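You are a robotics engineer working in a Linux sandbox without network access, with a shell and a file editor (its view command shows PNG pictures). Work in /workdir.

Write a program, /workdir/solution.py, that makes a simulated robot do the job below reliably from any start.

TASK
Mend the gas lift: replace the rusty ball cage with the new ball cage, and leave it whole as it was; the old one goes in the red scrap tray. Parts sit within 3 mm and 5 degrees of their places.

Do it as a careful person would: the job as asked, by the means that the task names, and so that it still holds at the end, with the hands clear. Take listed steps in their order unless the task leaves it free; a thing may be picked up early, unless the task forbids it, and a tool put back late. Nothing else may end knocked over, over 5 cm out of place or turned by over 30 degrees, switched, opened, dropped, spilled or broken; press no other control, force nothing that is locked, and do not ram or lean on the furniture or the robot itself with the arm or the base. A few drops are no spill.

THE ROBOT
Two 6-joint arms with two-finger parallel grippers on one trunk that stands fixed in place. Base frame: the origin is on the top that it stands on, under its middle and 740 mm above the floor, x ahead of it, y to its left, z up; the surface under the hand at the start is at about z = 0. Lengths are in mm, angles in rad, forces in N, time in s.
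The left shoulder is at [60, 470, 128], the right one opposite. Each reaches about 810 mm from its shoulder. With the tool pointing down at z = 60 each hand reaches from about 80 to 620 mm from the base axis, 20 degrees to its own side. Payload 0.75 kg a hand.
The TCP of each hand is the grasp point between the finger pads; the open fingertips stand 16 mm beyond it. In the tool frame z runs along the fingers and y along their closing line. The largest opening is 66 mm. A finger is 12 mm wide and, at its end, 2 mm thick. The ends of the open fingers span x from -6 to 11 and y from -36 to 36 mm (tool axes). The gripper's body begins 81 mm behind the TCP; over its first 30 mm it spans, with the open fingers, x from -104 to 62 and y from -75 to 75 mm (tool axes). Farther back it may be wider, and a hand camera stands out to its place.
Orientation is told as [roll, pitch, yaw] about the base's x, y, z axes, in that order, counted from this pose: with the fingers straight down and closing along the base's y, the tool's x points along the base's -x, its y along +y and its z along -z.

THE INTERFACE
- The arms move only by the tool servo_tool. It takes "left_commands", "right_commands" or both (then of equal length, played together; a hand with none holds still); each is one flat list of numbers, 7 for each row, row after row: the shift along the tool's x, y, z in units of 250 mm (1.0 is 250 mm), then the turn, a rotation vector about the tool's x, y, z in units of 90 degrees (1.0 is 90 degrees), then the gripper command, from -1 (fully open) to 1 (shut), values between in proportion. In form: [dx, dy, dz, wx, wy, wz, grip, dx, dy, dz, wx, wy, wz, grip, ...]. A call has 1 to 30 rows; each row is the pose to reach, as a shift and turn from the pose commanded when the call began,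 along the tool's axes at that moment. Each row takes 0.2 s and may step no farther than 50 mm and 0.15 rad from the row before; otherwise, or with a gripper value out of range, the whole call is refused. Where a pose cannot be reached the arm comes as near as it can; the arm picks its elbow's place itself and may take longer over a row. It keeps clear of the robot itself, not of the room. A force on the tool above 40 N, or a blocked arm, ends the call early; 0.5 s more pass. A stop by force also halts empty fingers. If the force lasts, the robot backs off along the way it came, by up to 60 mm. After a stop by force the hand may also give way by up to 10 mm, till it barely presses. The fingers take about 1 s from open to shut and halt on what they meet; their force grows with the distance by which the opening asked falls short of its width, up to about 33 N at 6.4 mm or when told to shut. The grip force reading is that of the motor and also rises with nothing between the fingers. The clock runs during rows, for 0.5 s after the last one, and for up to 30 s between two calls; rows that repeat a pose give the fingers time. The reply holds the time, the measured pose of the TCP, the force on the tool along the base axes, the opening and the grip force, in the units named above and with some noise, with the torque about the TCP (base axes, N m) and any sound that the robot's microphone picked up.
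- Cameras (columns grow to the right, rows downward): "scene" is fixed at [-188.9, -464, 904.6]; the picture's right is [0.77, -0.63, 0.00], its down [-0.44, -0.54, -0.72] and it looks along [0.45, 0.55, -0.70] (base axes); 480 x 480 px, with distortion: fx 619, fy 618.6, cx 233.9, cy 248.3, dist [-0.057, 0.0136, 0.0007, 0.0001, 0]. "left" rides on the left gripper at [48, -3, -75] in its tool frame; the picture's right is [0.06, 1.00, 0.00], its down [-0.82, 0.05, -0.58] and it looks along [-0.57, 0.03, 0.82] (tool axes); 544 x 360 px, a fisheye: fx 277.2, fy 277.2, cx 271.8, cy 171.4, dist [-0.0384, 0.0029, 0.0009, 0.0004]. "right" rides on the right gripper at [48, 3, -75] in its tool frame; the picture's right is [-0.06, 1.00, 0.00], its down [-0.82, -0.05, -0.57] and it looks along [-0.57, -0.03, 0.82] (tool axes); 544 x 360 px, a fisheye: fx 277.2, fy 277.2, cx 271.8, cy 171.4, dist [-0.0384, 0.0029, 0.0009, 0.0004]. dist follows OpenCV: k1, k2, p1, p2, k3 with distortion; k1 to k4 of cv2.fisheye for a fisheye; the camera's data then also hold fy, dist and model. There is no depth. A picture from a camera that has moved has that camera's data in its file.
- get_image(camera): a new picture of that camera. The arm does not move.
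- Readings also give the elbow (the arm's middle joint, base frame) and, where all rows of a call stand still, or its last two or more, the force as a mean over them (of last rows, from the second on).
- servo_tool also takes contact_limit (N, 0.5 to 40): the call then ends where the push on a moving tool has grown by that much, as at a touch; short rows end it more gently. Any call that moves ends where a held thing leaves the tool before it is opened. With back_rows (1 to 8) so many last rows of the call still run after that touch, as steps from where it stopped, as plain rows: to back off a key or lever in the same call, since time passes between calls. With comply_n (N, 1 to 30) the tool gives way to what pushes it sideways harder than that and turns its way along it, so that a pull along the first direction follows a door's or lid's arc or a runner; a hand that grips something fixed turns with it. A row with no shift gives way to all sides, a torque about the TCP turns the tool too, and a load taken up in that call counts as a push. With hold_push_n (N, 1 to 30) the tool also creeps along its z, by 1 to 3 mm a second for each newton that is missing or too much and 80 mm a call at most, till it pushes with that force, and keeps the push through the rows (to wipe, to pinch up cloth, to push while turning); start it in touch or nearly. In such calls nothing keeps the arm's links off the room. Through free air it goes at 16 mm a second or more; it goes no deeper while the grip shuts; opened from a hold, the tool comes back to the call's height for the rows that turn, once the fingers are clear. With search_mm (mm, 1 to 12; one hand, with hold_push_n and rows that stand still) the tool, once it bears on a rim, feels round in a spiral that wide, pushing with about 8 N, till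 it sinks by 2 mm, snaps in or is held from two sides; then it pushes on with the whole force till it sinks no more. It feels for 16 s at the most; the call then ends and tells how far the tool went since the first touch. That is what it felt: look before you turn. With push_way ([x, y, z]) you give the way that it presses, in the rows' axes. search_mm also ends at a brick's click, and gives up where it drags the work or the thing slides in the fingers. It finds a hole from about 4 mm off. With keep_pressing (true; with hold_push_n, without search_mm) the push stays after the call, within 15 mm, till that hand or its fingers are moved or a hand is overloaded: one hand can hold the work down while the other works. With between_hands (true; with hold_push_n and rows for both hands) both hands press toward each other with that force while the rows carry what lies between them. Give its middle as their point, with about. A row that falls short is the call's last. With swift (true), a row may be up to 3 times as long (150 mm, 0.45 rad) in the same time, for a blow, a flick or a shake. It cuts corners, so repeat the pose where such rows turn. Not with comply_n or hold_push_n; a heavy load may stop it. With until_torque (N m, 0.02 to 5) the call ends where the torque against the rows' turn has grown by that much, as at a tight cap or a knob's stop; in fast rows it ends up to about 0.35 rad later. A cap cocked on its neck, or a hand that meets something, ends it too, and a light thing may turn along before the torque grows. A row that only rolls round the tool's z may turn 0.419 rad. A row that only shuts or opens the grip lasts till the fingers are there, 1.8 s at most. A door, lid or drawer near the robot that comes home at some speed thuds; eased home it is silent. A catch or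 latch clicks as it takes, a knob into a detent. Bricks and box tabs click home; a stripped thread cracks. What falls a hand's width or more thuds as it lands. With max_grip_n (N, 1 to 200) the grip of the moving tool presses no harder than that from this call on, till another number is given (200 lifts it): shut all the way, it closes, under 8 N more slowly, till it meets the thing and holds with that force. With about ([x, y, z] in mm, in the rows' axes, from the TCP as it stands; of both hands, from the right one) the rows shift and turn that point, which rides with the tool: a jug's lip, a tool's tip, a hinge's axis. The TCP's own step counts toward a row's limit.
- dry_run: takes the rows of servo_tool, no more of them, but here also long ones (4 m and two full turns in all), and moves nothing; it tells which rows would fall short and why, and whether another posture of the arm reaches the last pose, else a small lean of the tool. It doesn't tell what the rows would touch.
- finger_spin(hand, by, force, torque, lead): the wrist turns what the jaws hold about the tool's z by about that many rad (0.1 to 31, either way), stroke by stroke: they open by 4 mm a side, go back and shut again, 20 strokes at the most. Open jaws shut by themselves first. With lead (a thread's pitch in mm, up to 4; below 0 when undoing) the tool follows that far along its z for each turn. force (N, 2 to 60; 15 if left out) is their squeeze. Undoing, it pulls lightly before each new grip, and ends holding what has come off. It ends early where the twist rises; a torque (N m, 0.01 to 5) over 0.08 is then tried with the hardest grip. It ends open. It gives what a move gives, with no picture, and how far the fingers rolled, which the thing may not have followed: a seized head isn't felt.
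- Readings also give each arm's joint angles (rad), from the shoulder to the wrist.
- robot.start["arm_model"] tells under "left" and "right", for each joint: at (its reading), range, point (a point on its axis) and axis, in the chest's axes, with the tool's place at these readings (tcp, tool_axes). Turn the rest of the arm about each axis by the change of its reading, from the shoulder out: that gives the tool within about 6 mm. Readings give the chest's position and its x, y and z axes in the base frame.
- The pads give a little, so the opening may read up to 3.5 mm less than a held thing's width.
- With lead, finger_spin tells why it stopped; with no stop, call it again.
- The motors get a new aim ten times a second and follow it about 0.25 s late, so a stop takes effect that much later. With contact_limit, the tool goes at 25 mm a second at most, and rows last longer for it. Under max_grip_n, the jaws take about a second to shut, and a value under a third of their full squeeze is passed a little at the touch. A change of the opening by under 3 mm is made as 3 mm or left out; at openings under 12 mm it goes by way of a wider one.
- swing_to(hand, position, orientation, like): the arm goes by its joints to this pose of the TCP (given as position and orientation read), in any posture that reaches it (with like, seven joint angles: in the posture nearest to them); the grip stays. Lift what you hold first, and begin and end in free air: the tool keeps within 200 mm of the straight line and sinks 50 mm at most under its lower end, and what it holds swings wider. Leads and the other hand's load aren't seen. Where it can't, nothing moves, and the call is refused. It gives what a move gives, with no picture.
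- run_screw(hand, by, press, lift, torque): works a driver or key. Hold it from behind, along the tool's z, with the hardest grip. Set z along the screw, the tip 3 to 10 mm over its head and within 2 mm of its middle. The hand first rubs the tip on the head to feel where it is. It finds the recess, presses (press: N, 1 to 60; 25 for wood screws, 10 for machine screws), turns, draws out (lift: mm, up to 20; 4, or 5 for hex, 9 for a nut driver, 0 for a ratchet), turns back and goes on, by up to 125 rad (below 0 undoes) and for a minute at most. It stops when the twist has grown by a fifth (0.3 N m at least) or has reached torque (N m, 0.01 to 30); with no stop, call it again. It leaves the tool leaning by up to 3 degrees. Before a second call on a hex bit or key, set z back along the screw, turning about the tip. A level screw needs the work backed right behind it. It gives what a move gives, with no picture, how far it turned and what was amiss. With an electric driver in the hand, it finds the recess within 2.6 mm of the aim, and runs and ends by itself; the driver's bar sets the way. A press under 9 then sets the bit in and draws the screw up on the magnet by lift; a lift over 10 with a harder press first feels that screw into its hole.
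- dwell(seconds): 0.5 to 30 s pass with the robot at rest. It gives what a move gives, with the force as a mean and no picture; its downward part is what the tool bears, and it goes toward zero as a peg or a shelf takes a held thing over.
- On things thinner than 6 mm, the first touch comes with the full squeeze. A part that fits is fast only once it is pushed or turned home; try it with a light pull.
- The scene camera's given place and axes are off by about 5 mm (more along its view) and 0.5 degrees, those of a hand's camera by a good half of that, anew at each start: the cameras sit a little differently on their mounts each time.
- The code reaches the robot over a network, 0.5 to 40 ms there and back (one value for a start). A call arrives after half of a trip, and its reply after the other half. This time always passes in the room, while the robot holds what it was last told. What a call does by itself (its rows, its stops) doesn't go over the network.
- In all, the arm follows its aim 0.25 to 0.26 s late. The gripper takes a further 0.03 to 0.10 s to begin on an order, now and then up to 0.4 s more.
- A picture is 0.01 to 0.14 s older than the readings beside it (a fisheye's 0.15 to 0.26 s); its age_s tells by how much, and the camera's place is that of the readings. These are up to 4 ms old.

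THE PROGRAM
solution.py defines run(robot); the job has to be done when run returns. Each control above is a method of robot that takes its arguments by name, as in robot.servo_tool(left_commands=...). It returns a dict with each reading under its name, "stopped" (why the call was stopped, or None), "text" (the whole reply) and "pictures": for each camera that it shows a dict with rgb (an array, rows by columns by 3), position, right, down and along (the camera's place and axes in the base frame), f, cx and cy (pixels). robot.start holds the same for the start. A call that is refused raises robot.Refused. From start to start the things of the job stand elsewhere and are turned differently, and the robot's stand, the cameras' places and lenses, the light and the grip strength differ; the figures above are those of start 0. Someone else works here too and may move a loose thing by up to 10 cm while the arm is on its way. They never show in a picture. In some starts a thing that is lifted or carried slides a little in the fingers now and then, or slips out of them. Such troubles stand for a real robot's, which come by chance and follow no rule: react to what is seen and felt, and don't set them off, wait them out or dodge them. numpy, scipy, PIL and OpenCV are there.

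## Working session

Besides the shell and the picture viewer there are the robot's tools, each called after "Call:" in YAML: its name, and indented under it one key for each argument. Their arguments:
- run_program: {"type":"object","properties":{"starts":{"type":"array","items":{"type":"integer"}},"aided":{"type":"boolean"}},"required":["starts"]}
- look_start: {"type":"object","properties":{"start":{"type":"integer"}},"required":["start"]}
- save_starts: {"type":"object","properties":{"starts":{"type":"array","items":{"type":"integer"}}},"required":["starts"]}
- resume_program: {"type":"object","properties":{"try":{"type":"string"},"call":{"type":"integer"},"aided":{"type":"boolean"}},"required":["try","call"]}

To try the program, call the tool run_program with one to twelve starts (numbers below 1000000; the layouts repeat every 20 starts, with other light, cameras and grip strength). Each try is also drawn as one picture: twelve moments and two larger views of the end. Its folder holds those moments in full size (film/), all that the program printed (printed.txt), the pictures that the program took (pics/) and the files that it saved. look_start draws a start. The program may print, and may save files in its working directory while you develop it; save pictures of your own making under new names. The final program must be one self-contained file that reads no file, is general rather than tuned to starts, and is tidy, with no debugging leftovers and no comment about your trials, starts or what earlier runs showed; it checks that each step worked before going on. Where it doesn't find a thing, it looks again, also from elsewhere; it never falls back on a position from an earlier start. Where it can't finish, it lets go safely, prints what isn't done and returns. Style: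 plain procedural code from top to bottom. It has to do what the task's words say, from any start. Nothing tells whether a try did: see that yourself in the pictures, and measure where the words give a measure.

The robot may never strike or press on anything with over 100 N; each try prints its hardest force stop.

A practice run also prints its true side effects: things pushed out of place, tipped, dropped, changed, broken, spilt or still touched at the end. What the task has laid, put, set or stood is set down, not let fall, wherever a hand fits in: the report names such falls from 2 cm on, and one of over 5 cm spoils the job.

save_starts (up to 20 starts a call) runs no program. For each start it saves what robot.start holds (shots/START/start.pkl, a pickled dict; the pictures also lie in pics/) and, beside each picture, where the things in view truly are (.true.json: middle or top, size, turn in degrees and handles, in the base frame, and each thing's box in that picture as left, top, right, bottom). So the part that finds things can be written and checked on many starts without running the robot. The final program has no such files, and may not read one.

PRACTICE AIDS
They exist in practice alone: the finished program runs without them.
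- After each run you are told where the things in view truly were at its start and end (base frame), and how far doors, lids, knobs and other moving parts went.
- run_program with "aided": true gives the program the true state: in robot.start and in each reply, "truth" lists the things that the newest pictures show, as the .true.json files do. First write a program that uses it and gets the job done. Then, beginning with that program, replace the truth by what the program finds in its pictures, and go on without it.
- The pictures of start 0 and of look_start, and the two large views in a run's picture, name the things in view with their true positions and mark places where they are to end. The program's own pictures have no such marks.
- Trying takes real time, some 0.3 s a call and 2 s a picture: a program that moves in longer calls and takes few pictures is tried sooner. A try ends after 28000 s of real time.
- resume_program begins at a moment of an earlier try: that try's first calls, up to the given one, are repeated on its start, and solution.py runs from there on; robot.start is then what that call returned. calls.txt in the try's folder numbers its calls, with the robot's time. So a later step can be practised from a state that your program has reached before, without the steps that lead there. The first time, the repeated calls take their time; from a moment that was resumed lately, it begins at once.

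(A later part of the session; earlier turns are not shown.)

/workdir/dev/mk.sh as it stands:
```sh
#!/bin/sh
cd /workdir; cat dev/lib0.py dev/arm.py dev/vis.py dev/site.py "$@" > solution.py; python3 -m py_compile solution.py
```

```bash
cd /workdir; grep -v "  nudge" runs/017_start0/log.txt | cut -c1-170 | head -90
```

```text
[   1    1.9] travel True [ 291.8 -407.9  240.0] miss [-0.5  0.4 -1.3] [-0.2  0.1  0.1] sag [-3.1 -0.1 -2.6  0.9  1.3 -0.7]
[   2    1.9] look p001 tip [ 291.4 -407.5  238.7] w 65.9
[   2    1.9] calib True [ 49.2   0.0 -77.8]
[   3    1.9] look p002 tip [ 291.4 -407.5  238.7] w 65.9
[   4    5.4] travel True [ 234.9 -190.1  300.0] miss [-0.3  0.7 -2.2] [-0.7 -0.0  0.0] sag [-6.9 -4.6 -2.0  2.7 -1.4 -1.7]
[   5    5.4] look p003 tip [ 234.6 -189.4  297.8] w 65.9
[   5    5.4] fit_lift 0.26 moves tip by [-9.9 -4.8  4.8] off [-0.2 -0.3 -0.5  1.9  2.5  0.1] [ 228.9 -204.0]
[   5    5.4] fit_lift 0.78 moves tip by [2.9 2.1 1.8] off [ 0.1 -0.1 -0.2 -0.6 -0.8  0.1] [ 290.5 -156.2]
[   5    5.4] ===== cap park real 6
[   6    6.9] grip 66 -> 65.9 tip [ 237.5 -187.3  299.8] F [ 1.0 -0.3 -0.1]
[   7    8.6] travel True [ 290.5 -156.2  274.0] miss [ 3.0  0.1 -1.7] [-0.3 -0.2 -0.4] sag [-5.4 -9.0  0.3  4.4 -0.7 -2.6]
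[   8    8.6] look p004 tip [ 293.5 -156.1  272.3] w 65.9
[   8    8.6] fit_lift 0.82 moves tip by [-0.3  1.0 -0.6] off [ 0.3 -0.0 -0.2 -0.7 -0.9  0.6] [ 290.6 -155.9]
[   8    8.6] fit_part cap 0.80 [ 290.6 -155.9  225.0] d [0.2 0.3 0.0] tilt [0.0 0.0]
[   9   10.5] slide [ 290.6 -155.9  245.0] miss [ 0.6 -0.7 -4.9] F [1.5 2.8 0.5]
[   9   10.5] descend [ 291.2 -156.6  240.1] to [ 290.6 -155.9  237.0] {} F [1.5 2.8 0.5]
[  11   11.9] descended False miss [-0.2  0.3 -0.1]
[  12   13.3] grip 0 -> 52.5 tip [ 290.9 -155.5  236.7] F [6.1 7.4 9.3]
[  13   13.3] TEXT ['heard: pop']
[  13   15.2] slide [ 290.9 -155.5  263.5] miss [ 0.9 -0.6  0.4] F [-3.3 -3.4 -5.6]
[  14   20.0] travel True [ 310.0 -470.0  110.0] miss [ 0.1 -0.7  2.8] [ 0.2 -0.8 -0.1] sag [-1.4 -5.3 -5.1  4.7  1.6 -2.8]
[  15   20.0] look p005 tip [ 309.8 -470.8  124.7] w 52.5
[  15   20.0] fit_part cap 0.81 [ 309.7 -470.5  113.0] d [-0.5  0.1  0.2] tilt [-1.4 -0.7]
[  15   20.0] load True [ 2.8  0.2 27.7] [ 0.6 -0.5]
[  16   21.9] travel True [ 310.0 -470.0   12.0] miss [0.7 0.2 1.5] [-0.0 -0.4  0.2] sag [-1.8 -1.6 -5.1  4.9  1.6 -2.4]
[  16   21.9] descend [ 310.7 -469.8   13.5] to [ 310.0 -470.0  -12.0] {} F [2.2 0.3 1.4]
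[  25   28.8] descended True miss [ 2.0  0.3 11.7]
[  26   29.5] ease tip [ 311.4 -470.0   11.6] F [-2.1  0.6  1.4]
[  27   30.6] grip 66 -> 65.9 tip [ 311.6 -470.0   11.6] F [-2.3  1.4 -0.6]
[  28   32.6] slide [ 311.6 -470.0   54.6] miss [ 1.9 -0.2  1.7] F [-3.5 -0.3 -3.4]
[  28   32.6] ===== clip park real 35
[  29   34.1] grip 33.2 -> 32.9 tip [ 314.0 -470.1   56.8] F [ 1.0 -0.5 -0.9]
[  30   39.3] travel True [ 290.6 -155.9  263.5] miss [-0.1 -1.0  0.5] [-0.1 -0.2 -0.1] sag [-1.6 -0.5 -1.9  5.2 -1.5 -1.8]
[  31   39.3] look p006 tip [ 290.5 -157.0  264.0] w 32.9
[  31   39.3] fit_lift 0.68 moves tip by [-0.4 -0.3  0.2] off [ 0.4 -0.1 -0.1 -0.8 -0.9  0.6] [ 290.6 -155.9]
[  31   39.3] fit_part clip 0.64 [ 290.6 -155.8  238.0] d [-0.0  0.1  0.0] tilt [0.0 0.0]
[  32   40.9] slide [ 290.6 -155.8  247.5] miss [ 0.8  0.7 -3.3] F [1.4 3.7 4.3]
[  32   40.9] descend [ 291.4 -155.1  244.2] to [ 290.6 -155.8  239.5] {} F [1.4 3.7 4.3]
[  34   42.4] descended False miss [-0.4  0.1  0.1]
[  35   43.5] grip 0 -> 20.7 tip [ 290.4 -155.8  239.6] F [-2.8 -3.3  0.1]
[  36   43.5] TEXT ['heard: pop']
[  36   45.2] slide [ 290.4 -155.8  263.5] miss [ 1.9  1.8 -7.7] F [3.3 3.8 1.2]
[  37   49.6] travel True [ 297.8 -392.7  110.0] miss [ 0.8 -0.2  2.6] [ 0.3 -0.6  0.0] sag [  0.0 -11.0  -0.2   6.3  -2.1  -0.8]
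[  38   49.6] look p007 tip [ 298.5 -392.9  114.1] w 19.6
[  38   49.6] fit_part clip 0.55 [ 297.2 -393.3  112.3] d [-1.3 -0.4 -0.3] tilt [-1.5 -0.9]
[  38   49.6] load True [ 3.8  0.1 17.8] [ 1.0 -0.3]
[  39   51.6] travel True [ 297.8 -392.7   12.0] miss [-0.4 -0.5  2.5] [ 0.0 -0.4  0.0] sag [ 0.0 -3.3 -2.1  6.7 -3.9 -1.1]
[  39   51.6] descend [ 297.3 -393.2   14.5] to [ 297.8 -392.7  -12.0] {} F [ 0.9 -0.6  1.1]
[  48   58.1] descended True miss [ 0.6 -0.7 11.8]
[  49   58.8] ease tip [ 299.5 -393.1    1.9] F [-5.3 -1.8 12.1]
[  50   61.2] grip 33.2 -> 32.9 tip [ 300.3 -395.2    2.1] F [ 2.3 -3.2  1.2]
[  51   63.0] slide [ 300.3 -395.2   30.6] miss [2.3 0.9 0.7] F [-0.8  0.5 -2.6]
[  51   63.0] ===== brass washer park real 62
[  52   64.1] grip 40 -> 40.3 tip [ 302.5 -394.8   31.7] F [-3.6 -1.5 -2.6]
[  53   69.0] travel True [ 290.6 -155.9  263.5] miss [-1.6  0.0  0.2] [-0.0 -0.1  0.1] sag [-1.9 -1.8 -2.7  6.0 -0.1 -1.0]
[  54   69.0] look p008 tip [ 289.1 -155.9  263.7] w 40.3
[  54   69.0] fit_lift 0.75 moves tip by [ 0.0 -0.3 -0.2] off [ 0.3 -0.2 -0.0 -0.7 -1.0  0.5] [ 290.6 -156.0]
[  54   69.0] fit_part brass washer 0.67 [ 290.5 -156.1  233.0] d [-0.1 -0.1  0.0] tilt [-0.0 -0.0]
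[  55   70.7] slide [ 290.5 -156.1  241.0] miss [ 0.3  0.7 -3.9] F [2.3 3.3 3.8]
[  55   70.7] descend [ 290.9 -155.4  237.1] to [ 290.5 -156.1  231.0] {} F [2.3 3.3 3.8]
[  57   72.2] descended True miss [0.1 0.7 3.4]
[  58   73.0] ease tip [ 290.7 -155.3  234.4] F [-1.8 -1.3  1.4]
[  59   74.1] grip 0 -> 26.3 tip [ 290.7 -155.2  234.5] F [-0.7 -1.5  0.0]
[  60   75.8] slide [ 290.7 -155.2  263.5] miss [ 0.9  0.7 -2.4] F [-3.4 -4.4 -5.3]
[  61   79.8] travel True [ 272.0 -337.5  110.0] miss [ 0.8 -0.6  0.1] [ 0.1 -0.2 -0.2] sag [-0.5 -7.6 -3.1  7.5  1.5 -1.9]
[  62   79.8] look p009 tip [ 272.8 -338.1  111.4] w 26.3
[  62   79.8] fit_part brass washer 0.61 [ 273.0 -338.1  109.1] d [ 0.2  0.1 -1.0] tilt [0.8 0.7]
[  62   79.8] load True [ 2.3 -0.0 18.3] [-1.3  0.1]
[  63   81.8] travel True [ 272.0 -337.5   12.0] miss [-0.2 -0.6  1.0] [ 0.1 -0.1 -0.2] sag [ 0.0 -4.0 -4.5  7.2  1.0 -1.9]
[  63   81.8] descend [ 271.9 -338.1   13.0] to [ 272.0 -337.5  -12.0] {} F [-1.6 -1.3  0.2]
[  71   87.6] descended True miss [ 0.7  0.4 11.3]
[  72   88.3] ease tip [ 272.4 -337.2    1.7] F [-2.0 -2.4  2.2]
[  73   90.3] grip 40 -> 40.3 tip [ 272.4 -336.9    1.8] F [-2.9 -0.4 -1.6]
[  74   92.0] slide [ 272.4 -336.9   25.8] miss [ 1.7 -0.1  1.1] F [-2.5 -1.7 -3.3]
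[  74   92.0] ===== column park real 107
[  75   93.2] grip 62 -> 62.2 tip [ 274.3 -337.0   27.0] F [ 0.6 -0.7 -2.4]
[  76   97.7] travel True [ 290.6 -156.0  263.5] miss [-1.9 -0.4  0.7] [ 0.1 -0.2  0.1] sag [-2.0  0.3 -6.0  8.1  1.1 -1.5]
[  77   97.7] look p010 tip [ 288.7 -156.4  264.2] w 62.2
[  77   97.7] fit_lift 0.69 moves tip by [-0.2  0.2  0.1] off [ 0.3 -0.2 -0.0 -0.7 -1.0  0.5] [ 290.6 -155.9]
[  77   97.7] fit_part column 0.75 [ 290.8 -156.1   72.9] d [ 0.1 -0.1 -0.1] tilt [-0.0 -0.0]
[  78  100.1] slide [ 290.8 -156.1  269.5] miss [ 0.2  1.2 -5.4] F [2.6 4.3 3.7]
[  79  102.5] slide [ 290.8 -156.1  200.9] miss [ 0.7 -0.5 -2.9] F [4.1 3.6 3.8]
[  79  102.5] descend [ 291.5 -156.5  198.0] to [ 290.8 -156.1  192.9] {} F [4.1 3.6 3.8]
[  83  105.4] descended False miss [ 0.4 -0.4  0.2]
[  84  107.0] grip 0 -> 49.2 tip [ 293.4 -152.7  186.2] F [3.4 4.4 4.7]
[  85  111.3] slide [ 291.3 -155.6  263.5] miss [-1.7  0.7 -2.3] F [ -2.1  -3.0 -10.6]
[  86  116.1] travel True [ 473.6 -397.1  110.0] miss [ 0.1  0.4 -5.0] [ 0.2  0.6 -0.1] sag [ -2.2 -14.3  -8.5   8.6  -1.1  -3.0]
[  87  116.1] look p011 tip [ 478.6 -396.8  218.3] w 48.8
[  87  116.1] fit_part column 0.37 [ 475.4 -396.0  104.6] d [ 1.7  0.6 -0.4] tilt [-0.5 -0.8]
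[  87  116.1] fit_part column 0.70 [ 474.0 -396.3  107.1] d [0.3 0.4 2.1] tilt [ 0.6 -0.7]
```

```bash
cd /workdir; grep -v "  nudge" runs/017_start0/log.txt | cut -c1-150 | sed -n '91,260p' | grep -v "^.\{14\}ease" | sed 's/ sag .*//; s/ off .*//'
```

```text
[  87  116.1] load True [ 61.1   0.8 110.6] [-28.6  -0.5]
[  88  118.1] travel True [ 473.6 -397.1   12.0] miss [0.3 1.0 1.0] [ 0.3  0.1 -0.1]
[  88  118.1] descend [ 473.9 -396.0   13.0] to [ 473.6 -397.1  -12.0] {} F [ 1.8 -0.7 -1.1]
[  95  123.4] descended True miss [ 3.6  1.4 14.7]
[  97  125.3] grip 62 -> 62.2 tip [ 477.1 -397.0  114.3] F [ 0.1  0.2 -2.7]
[  98  127.6] slide [ 477.1 -397.0  174.3] miss [ 2.1 -0.3  4.4] F [-2.7  0.3 -3.9]
[  98  127.6] ===== fibre washer park real 146
[  99  128.9] grip 36 -> 35.9 tip [ 478.9 -397.6  179.7] F [-2.2 -1.1 -4.9]
[ 100  133.3] travel True [ 290.6 -155.9  263.5] miss [-0.7 -1.5  3.5] [ 0.4 -0.4  0.0]
[ 101  133.3] look p012 tip [ 289.9 -157.4  267.0] w 35.9
[ 101  133.3] fit_lift 0.67 moves tip by [ 0.3  0.0 -0.5]
[ 101  133.3] fit_part fibre washer 0.77 [ 290.8 -156.6  226.0] d [ 0.1 -0.6 -0.0] tilt [-0.0 -0.0]
[ 102  135.2] slide [ 290.8 -156.6  235.2] miss [ 0.2  0.5 -2.3] F [3.0 4.4 4.4]
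[ 102  135.2] descend [ 291.0 -156.0  232.9] to [ 290.8 -156.6  227.2] {} F [3.0 4.4 4.4]
[ 106  138.1] descended False miss [ 0.2 -0.0 -0.3]
[ 107  139.2] grip 0 -> 22.9 tip [ 290.8 -156.5  226.9] F [-1.4  0.0  0.4]
[ 108  141.1] slide [ 290.8 -156.5  263.5] miss [ 0.1  1.5 -1.2] F [-2.5 -5.2 -5.1]
[ 109  146.3] travel True [ 227.3 -284.2  110.0] miss [ 0.3 -1.1  0.6] [ 0.1 -0.5  0.0]
[ 110  146.3] look p013 tip [ 227.6 -285.3  111.5] w 22.9
[ 110  146.3] fit_part fibre washer 0.65 [ 227.7 -285.4  110.8] d [ 0.2 -0.1  0.2] tilt [-0.6 -0.0]
[ 110  146.3] load True [ 2.3 -0.1 16.8] [0.1 0.0]
[ 111  148.3] travel True [ 227.3 -284.2   12.0] miss [ 0.9 -1.4  0.3] [-0.1 -0.1 -0.6]
[ 111  148.3] descend [ 228.1 -285.6   12.3] to [ 227.3 -284.2  -12.0] {} F [2.4 2.1 1.2]
[ 118  153.4] descended True miss [-0.6 -0.1 12.9]
[ 120  156.1] grip 36 -> 35.9 tip [ 226.6 -283.5    2.1] F [-1.2 -1.9 -1.6]
[ 121  157.6] slide [ 226.6 -283.5   24.4] miss [2.2 0.1 1.0] F [-2.7 -2.3 -4.2]
[ 121  157.6] ===== race park real 179
[ 122  159.4] grip 38 -> 38.9 tip [ 229.0 -283.2   25.7] F [-1.9 -2.3 -1.4]
[ 123  165.2] travel True [ 290.6 -156.0  263.5] miss [-0.8  0.8 -2.1] [-0.1 -0.0  0.2]
[ 124  165.2] look p014 tip [ 289.8 -155.1  261.4] w 38.9
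[ 124  165.2] fit_lift 0.71 moves tip by [-0.1 -0.2  0.8]
[ 124  165.2] fit_part race 0.63 [ 290.6 -155.8  222.0] d [-0.0  0.1 -0.0] tilt [0.0 0.0]
[ 125  167.0] slide [ 290.6 -155.8  230.0] miss [ 0.8  1.5 -5.9] F [ 2.0  1.3 -0.2]
[ 125  167.0] descend [ 291.4 -154.4  224.1] to [ 290.6 -155.8  222.0] {} F [ 2.0  1.3 -0.2]
[ 126  167.7] descended False miss [ 0.3  0.6 -0.3]
[ 127  168.9] grip 0 -> 24.4 tip [ 291.1 -155.3  221.9] F [ 1.4  3.1 -0.6]
[ 128  170.8] slide [ 291.1 -155.3  263.5] miss [-0.2  0.1  0.8] F [-2.6 -3.7 -5.4]
[ 129  175.4] travel True [ 169.6 -245.3  110.0] miss [-0.1 -0.8 -1.1] [ 0.2 -0.1 -0.0]
[ 130  175.4] look p015 tip [ 169.4 -246.1  108.6] w 24.4
[ 130  175.4] fit_part race 0.76 [ 169.6 -246.6  108.8] d [ 0.2 -0.4 -0.1] tilt [ 0.8 -2.0]
[ 130  175.4] load True [ 3.0 -0.1 15.8] [ 1.9 -0.5]
[ 131  177.3] travel True [ 169.6 -245.3   12.0] miss [ 0.7 -1.1 -1.0] [-0.3  0.0 -0.2]
[ 131  177.3] descend [ 170.3 -246.4   11.0] to [ 169.6 -245.3  -12.0] {} F [1.8 4.1 1.0]
[ 138  182.6] descended True miss [ 1.0 -0.1 14.1]
[ 140  185.3] grip 38 -> 37.7 tip [ 171.1 -244.8    2.5] F [-0.5 -1.9 -1.0]
[ 141  187.1] slide [ 171.1 -244.8   26.5] miss [1.1 0.1 1.6] F [-1.7 -2.7 -4.0]
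[ 141  187.1] ===== rusty cage scrap real 210
[ 142  188.0] grip 36 -> 37.7 tip [ 172.4 -244.4   28.3] F [-1.1 -2.1 -3.0]
[ 143  193.2] travel True [ 290.6 -156.0  263.5] miss [-1.2  1.2 -0.6] [ 0.4 -0.0  0.3]
[ 144  193.2] look p016 tip [ 289.4 -154.8  262.9] w 37.7
[ 144  193.2] fit_lift 0.73 moves tip by [ 0.1  0.2 -0.9]
[ 144  193.2] fit_part rusty cage 0.72 [ 290.6 -156.4  216.0] d [-0.1 -0.4 -0.0] tilt [-0.0 -0.0]
[ 145  195.4] slide [ 290.6 -156.4  226.0] miss [ 0.8  0.5 -2.8] F [2.0 2.9 0.5]
[ 145  195.4] descend [ 291.4 -155.9  223.1] to [ 290.6 -156.4  218.0] {} F [2.0 2.9 0.5]
[ 149  198.3] descended False miss [-0.2  0.1  0.3]
[ 150  199.4] grip 0 -> 22.6 tip [ 290.4 -156.4  218.2] F [0.1 3.0 1.6]
[ 151  201.4] slide [ 290.4 -156.4  263.5] miss [-0.7  1.0 -0.1] F [-1.5 -4.1 -5.4]
[ 152  203.1] travel True [ 234.9 -190.1  270.0] miss [-0.1  0.9 -2.9] [-0.4  0.3  0.1]
[ 153  203.1] look p017 tip [ 234.7 -189.2  267.1] w 22.6
[ 153  203.1] tray (array([329.6,  -6.1,   4.0]), np.False_)
[ 154  205.7] travel True [143.2 -78.7 270.0] miss [-0.5 -1.7  1.9] [ 0.4 -0.2  0.1]
[ 155  205.7] look p018 tip [142.7 -80.4 271.9] w 22.6
[ 155  205.7] tray (array([311.7, -24.4,   4.0]), np.True_)
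[ 157  213.2] travel True [311.7 -24.4  16.0] miss [ 2.0 -2.5 -4.4] [-0.6  0.3 -0.2]
[ 157  213.2] descend [313.7 -27.0  11.6] to [311.7 -24.4  -8.0] {} F [-2.5 -3.9 -1.1]
[ 164  218.2] descended True miss [ 1.6  0.1 12.7]
[ 166  220.9] grip 36 -> 36.3 tip [312.4 -23.5   6.9] F [0.6 3.7 0.6]
[ 167  222.7] slide [312.4 -23.5  30.9] miss [ 0.6 -0.5 -4.3] F [-1.8 -3.2 -3.0]
[ 167  222.7] ===== new cage put_on real 243
[ 168  224.0] grip 38 -> 36.3 tip [313.1 -23.2  27.2] F [1.2 4.0 0.9]
[ 169  229.8] travel True [ 234.9 -190.1  270.0] miss [-1.7  0.9  0.4] [ 0.4 -0.2 -0.0]
[ 170  229.8] look p019 tip [ 233.1 -189.3  270.4] w 36.3
[ 170  229.8] fit_part new cage 0.40 [700.7 288.1   0.2] d [ 1.9 -1.7  0.2] tilt [ 0.0 -0.1]
[ 170  229.8] fit_part new cage 0.47 [ 335.6 -204.1    1.1] d [-1.2 -1.0  1.1] tilt [0.0 0.0]
[ 170  229.8] fit_part new cage 0.47 [ 245.2 -204.3   -2.2] d [-0.1  0.0 -2.2] tilt [-0.0 -0.1]
[ 170  229.8] fit_part new cage 0.50 [-48.5 104.5  -1.8] d [ 0.9  0.2 -1.8] tilt [ 0.1 -0.0]
[ 171  232.7] travel True [143.2 -78.7 270.0] miss [ 0.7 -1.9  4.6] [ 0.6 -0.4  0.2]
[ 172  232.7] look p020 tip [143.9 -80.6 274.6] w 36.3
[ 172  232.7] fit_part new cage 0.79 [172.1  17.6   3.9] d [ 0.5 -1.4  3.9] tilt [-0.0 -0.1]
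[ 172  232.7] fit_part new cage 0.42 [ 338.1 -108.7    0.4] d [-0.4 -0.6  0.4] tilt [ 0.0 -0.0]
[ 172  232.7] fit_part new cage 0.55 [ 248.7 -108.7    2.7] d [-1.2 -0.7  2.7] tilt [-0.0 -0.0]
[ 172  232.7] fit_part new cage 0.40 [577.8 -45.8   0.3] d [ 0.5 -0.6  0.3] tilt [ 0.0 -0.0]
[ 173  237.0] travel True [172.1  17.6  34.9] miss [ 2.3 -1.4 -3.9] [-0.5  0.1 -0.2]
[ 174  237.0] look p021 tip [174.4  16.3  31.1] w 36.3
[ 174  237.0] fit_part new cage 0.54 [172.3  20.3   3.7] d [-0.0  0.6 -0.2] tilt [0.1 0.1]
[ 174  237.0] fit_part new cage 0.12 [218.5 -41.0   4.2] d [-1.0  0.2  0.2] tilt [-0.0 -0.0]
[ 174  237.0] fit_part new cage 0.10 [219.5  -2.9   4.9] d [-0.9 -1.1  1.0] tilt [ 0.1 -0.0]
[ 174  237.0] fit_part new cage 0.17 [200.9   7.7   2.6] d [ 1.1  0.1 -1.3] tilt [ 0.0 -0.0]
[ 175  238.7] slide [172.3  20.3  11.7] miss [ 0.9 -1.1 -2.1] F [2.1 5.6 8.0]
[ 175  238.7] descend [173.3  19.2   9.6] to [172.3  20.3  -4.3] {} F [2.1 5.6 8.0]
[ 178  241.3] descended True miss [ 2.0 -1.3 13.9]
[ 180  243.4] grip 0 -> 20.4 tip [173.7  19.2   9.3] F [-0.2 -3.9  3.6]
[ 181  245.3] grip 36 -> 35.5 tip [174.9  19.1   9.7] F [-0.2 -0.4 -0.1]
[ 182  246.9] slide [174.9  19.1  25.7] miss [ 0.2  0.4 -5.0] F [-1.7 -4.0 -3.7]
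[ 182  246.9] PRINT new cage: the fingers shut to 20.4 mm, not on the new cage; trying again
[ 183  248.2] grip 38 -> 38.5 tip [175.3  19.2  20.8] F [-1.0 -7.2 -1.2]
[ 184  249.9] travel True [166.8  -4.1  78.7] miss [-1.4 -3.1 -7.3] [-1.1  0.3  0.1]
[ 185  249.9] look p022 tip [165.4  -7.2  71.4] w 38.5
[ 185  249.9] fit_part new cage 0.77 [171.2  12.7  16.5] d [-1.4 -5.3 12.8] tilt [-0.2 -0.2]
[ 185  249.9] fit_part new cage 0.25 [ 339.3 -109.4    1.4] d [ 3.8 -1.5 -2.3] tilt [ 0.4 -0.0]
[ 185  249.9] fit_part new cage 0.20 [ 335.8 -127.8    3.3] d [ 0.4 -0.2 -0.4] tilt [0.1 0.1]
[ 185  249.9] fit_part new cage 0.48 [268.7 -28.2   4.6] d [0.2 0.9 0.9] tilt [-0.0 -0.0]
[ 186  251.7] travel True [171.2  12.7  47.5] miss [2.5 3.3 6.7] [ 1.2 -0.4 -0.2]
[ 187  251.7] look p023 tip [173.7  16.0  54.2] w 38.5
[ 187  251.7] fit_part new cage 0.80 [171.6  13.0  17.5] d [ 0.1 -0.9  1.0] tilt [-0.2 -0.0]
[ 187  251.7] fit_part new cage 0.13 [216.6  -2.7  16.1] d [ 0.6  0.6 -0.4] tilt [0.1 0.0]
[ 187  251.7] fit_part new cage 0.22 [171.4  53.2  18.3] d [-0.1 -0.9  1.7] tilt [ 0.0 -0.1]
[ 187  251.7] fit_part new cage 0.09 [125.6  -9.5  17.5] d [ 0.5 -0.2  1.0] tilt [ 0.0 -0.0]
[ 188  253.5] slide [171.6  13.0  26.5] miss [-0.8 -0.9  1.2] F [1.2 0.7 1.2]
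[ 188  253.5] descend [170.8  12.1  27.8] to [171.6  13.0  18.5] {} F [1.2 0.7 1.2]
[ 196  259.3] descended False miss [ 0.1 -0.1 -0.2]
[ 197  260.6] grip 0 -> 22.2 tip [171.7  12.8  18.2] F [-1.3  1.5  3.1]
[ 198  262.4] slide [171.7  12.8  53.2] miss [ 0.6  0.1 -3.1] F [-0.7 -4.0 -2.9]
[ 199  266.7] travel True [ 290.6 -156.0  279.5] miss [-2.4  0.6  2.1] [ 0.5 -0.1  0.5]
[ 200  266.7] look p024 tip [ 288.2 -155.3  282.3] w 22.2
[ 200  266.7] fit_lift 0.72 moves tip by [-0.1  0.2  0.8]
[ 200  266.7] fit_part new cage 0.59 [ 287.8 -155.4  282.1] d [-0.3 -0.2 -0.3] tilt [1.3 1.1]
[ 200  266.7] load True [ 2.9  0.1 17.1] [-2.2 -0.2]
[ 201  268.4] slide [ 290.6 -156.0  269.5] miss [ 0.1 -0.2  1.0] F [3.8 4.9 4.2]
[ 202  269.7] slide [ 290.6 -156.0  258.5] miss [-0.3  0.3 -0.3] F [2.3 4.3 2.4]
[ 202  269.7] descend [ 290.3 -155.7  258.2] to [ 290.6 -156.0  245.5] {} F [2.3 4.3 2.4]
[ 208  274.2] descended False miss [-0.2  0.1  0.2]
[ 208  274.2] descend [ 290.4 -155.9  245.7] to [ 290.6 -156.0  221.0] {'step': 4, 'press': 7} F [4.4 5.5 3.7]
[ 215  279.4] descended False miss [ 0.2 -0.2  0.4]
[ 215  279.4] descend [ 290.8 -156.3  221.4] to [ 290.6 -156.0  212.0] {'press': 5} F [2.7 5.9 4.5]
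[ 220  283.0] descended True miss [0.0 0.1 4.7]
[ 222  284.8] grip 36 -> 36.3 tip [ 291.0 -155.6  218.0] F [-1.3 -1.8 -2.1]
[ 223  286.8] slide [ 291.0 -155.6  263.5] miss [-1.4 -0.2  4.1] F [-2.4 -5.0 -5.3]
[ 223  286.8] ===== race put_on real 300
[ 224  289.0] grip 40 -> 40.3 tip [ 289.6 -155.7  268.1] F [-1.1 -1.9 -2.3]
[ 225  293.1] travel True [ 159.5 -267.8   77.1] miss [1.3 0.5 2.0] [ 0.5 -0.2 -0.2]
[ 226  293.1] look p025 tip [ 160.9 -267.3   79.1] w 40.3
[ 226  293.1] fit_part race 0.76 [ 172.1 -244.7   -0.2] d [ 1.2  0.7 -2.3] tilt [0.1 0.0]
[ 226  293.1] fit_part race 0.30 [ 256.0 -102.4    0.9] d [-0.2  0.0 -1.2] tilt [-0.1 -0.1]
[ 226  293.1] fit_part race 0.33 [285.1 -97.9   1.4] d [-0.9  1.7 -0.6] tilt [-0.1  0.1]
[ 226  293.1] fit_part race 0.37 [ 285.8 -150.7    2.1] d [ 0.7 -1.0  0.1] tilt [-0.0 -0.1]
[ 227  296.0] travel True [ 172.1 -244.7   28.8] miss [1.7 1.1 1.1] [ 0.1 -0.5 -0.1]
[ 228  296.0] look p026 tip [ 173.7 -243.5   29.8] w 40.3
[ 228  296.0] fit_part race 0.61 [ 171.0 -244.2   -2.1] d [-0.1  0.5 -1.9] tilt [ 0.0 -0.1]
[ 228  296.0] fit_part race 0.11 [ 196.2 -274.1    1.3] d [-0.9  0.4  1.5] tilt [-0.0 -0.0]
[ 228  296.0] fit_part race 0.15 [ 230.3 -257.3   -1.0] d [ 0.8 -0.5 -0.8] tilt [ 0.0 -0.1]
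[ 228  296.0] fit_part race 0.02 [ 201.4 -248.9    3.0] d [ 0.6 -0.5  3.3] tilt [0.0 0.0]
[ 229  297.8] slide [ 171.0 -244.2    5.9] miss [ 0.7 -0.6 -0.6] F [1.4 3.7 1.4]
[ 229  297.8] descend [ 171.6 -244.8    5.3] to [ 171.0 -244.2  -10.1] {} F [1.4 3.7 1.4]
[ 232  300.0] descended True miss [ 0.1 -0.8 11.5]
[ 234  302.1] grip 0 -> 24.4 tip [ 171.2 -245.9    1.8] F [-1.9 -3.6 -0.1]
[ 235  303.8] slide [ 171.2 -245.9   36.8] miss [1.0 0.6 1.8] F [ 0.0 -2.6 -2.9]
[ 236  308.5] travel True [ 290.6 -156.0  279.5] miss [-1.7  1.7 -0.1] [-0.0  0.3  0.7]
[ 237  308.5] look p027 tip [ 288.8 -154.3  279.4] w 24.4
[ 237  308.5] fit_lift 0.70 moves tip by [-0.1 -0.4 -0.5]
[ 237  308.5] fit_part race 0.45 [ 289.0 -155.0  278.3] d [ 0.2 -0.3 -0.6] tilt [2.7 1.8]
[ 237  308.5] fit_part race 0.65 [ 288.7 -154.6  277.3] d [-0.1  0.1 -1.6] tilt [ 1.9 -4.0]
[ 237  308.5] load True [ 2.4  0.1 17.6] [ 2.5 -3.7]
[ 238  310.0] slide [ 290.6 -156.0  269.5] miss [-0.4  1.1 -3.7] F [3.3 4.6 4.8]
[ 239  311.5] slide [ 290.6 -156.0  258.5] miss [ 0.5  1.6 -4.0] F [2.5 4.6 2.2]
[ 239  311.5] descend [ 291.0 -154.4  254.5] to [ 290.6 -156.0  245.5] {} F [2.5 4.6 2.2]
[ 247  317.4] descended False miss [-0.4 -0.3 -1.2]
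[ 247  317.4] descend [ 290.1 -156.4  244.3] to [ 290.6 -156.0  227.0] {'step': 4, 'press': 7} F [3.9 4.7 5.9]
[ 249  318.8] PRINT race: the race slipped out of the fingers; trying again
[ 250  320.4] grip 40 -> 40.0 tip [ 291.5 -155.2  237.5] F [-1.0  0.2 -0.6]
[ 251  322.8] travel True [ 234.9 -190.1  270.0] miss [-1.1  0.1  0.0] [0.2 0.1 0.2]
[ 252  322.8] look p028 tip [ 233.8 -190.0  270.0] w 40.0
[ 252  322.8] fit_part race 0.40 [707.0 291.0   1.2] d [ 3.4 -2.4  1.2] tilt [ 0.0 -0.0]
```

```bash
cd /workdir; cat mk.sh; wc -l src/*; ls runs
```

```text
#!/bin/bash
# mk.sh [resume tuple]  -> dev build ; mk.sh final -> clean build
cd /workdir
cat src/a_base.py src/b_vision.py src/c_find.py src/d_move.py src/e_job.py > solution.py
if [ "$1" != final ]; then cat src/dev.py >> solution.py; echo "RESUME = ${1:-None}" >> solution.py; fi
python3 -c "import ast;ast.parse(open('solution.py').read())"; wc -l solution.py
  212 src/a_base.py
  170 src/b_vision.py
  113 src/c_find.py
  153 src/d_move.py
   71 src/dev.py
  279 src/e_job.py
  998 total
002_start0
003_start0
004_start0
005_start0
006_start0
007_start0
008_start0
009_start0
010_start0
011_start1
011_start2
011_start3
011_start5
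011_start9
012_start5
013_start5
014_start5
015_start5
016_start0
017_start0
```

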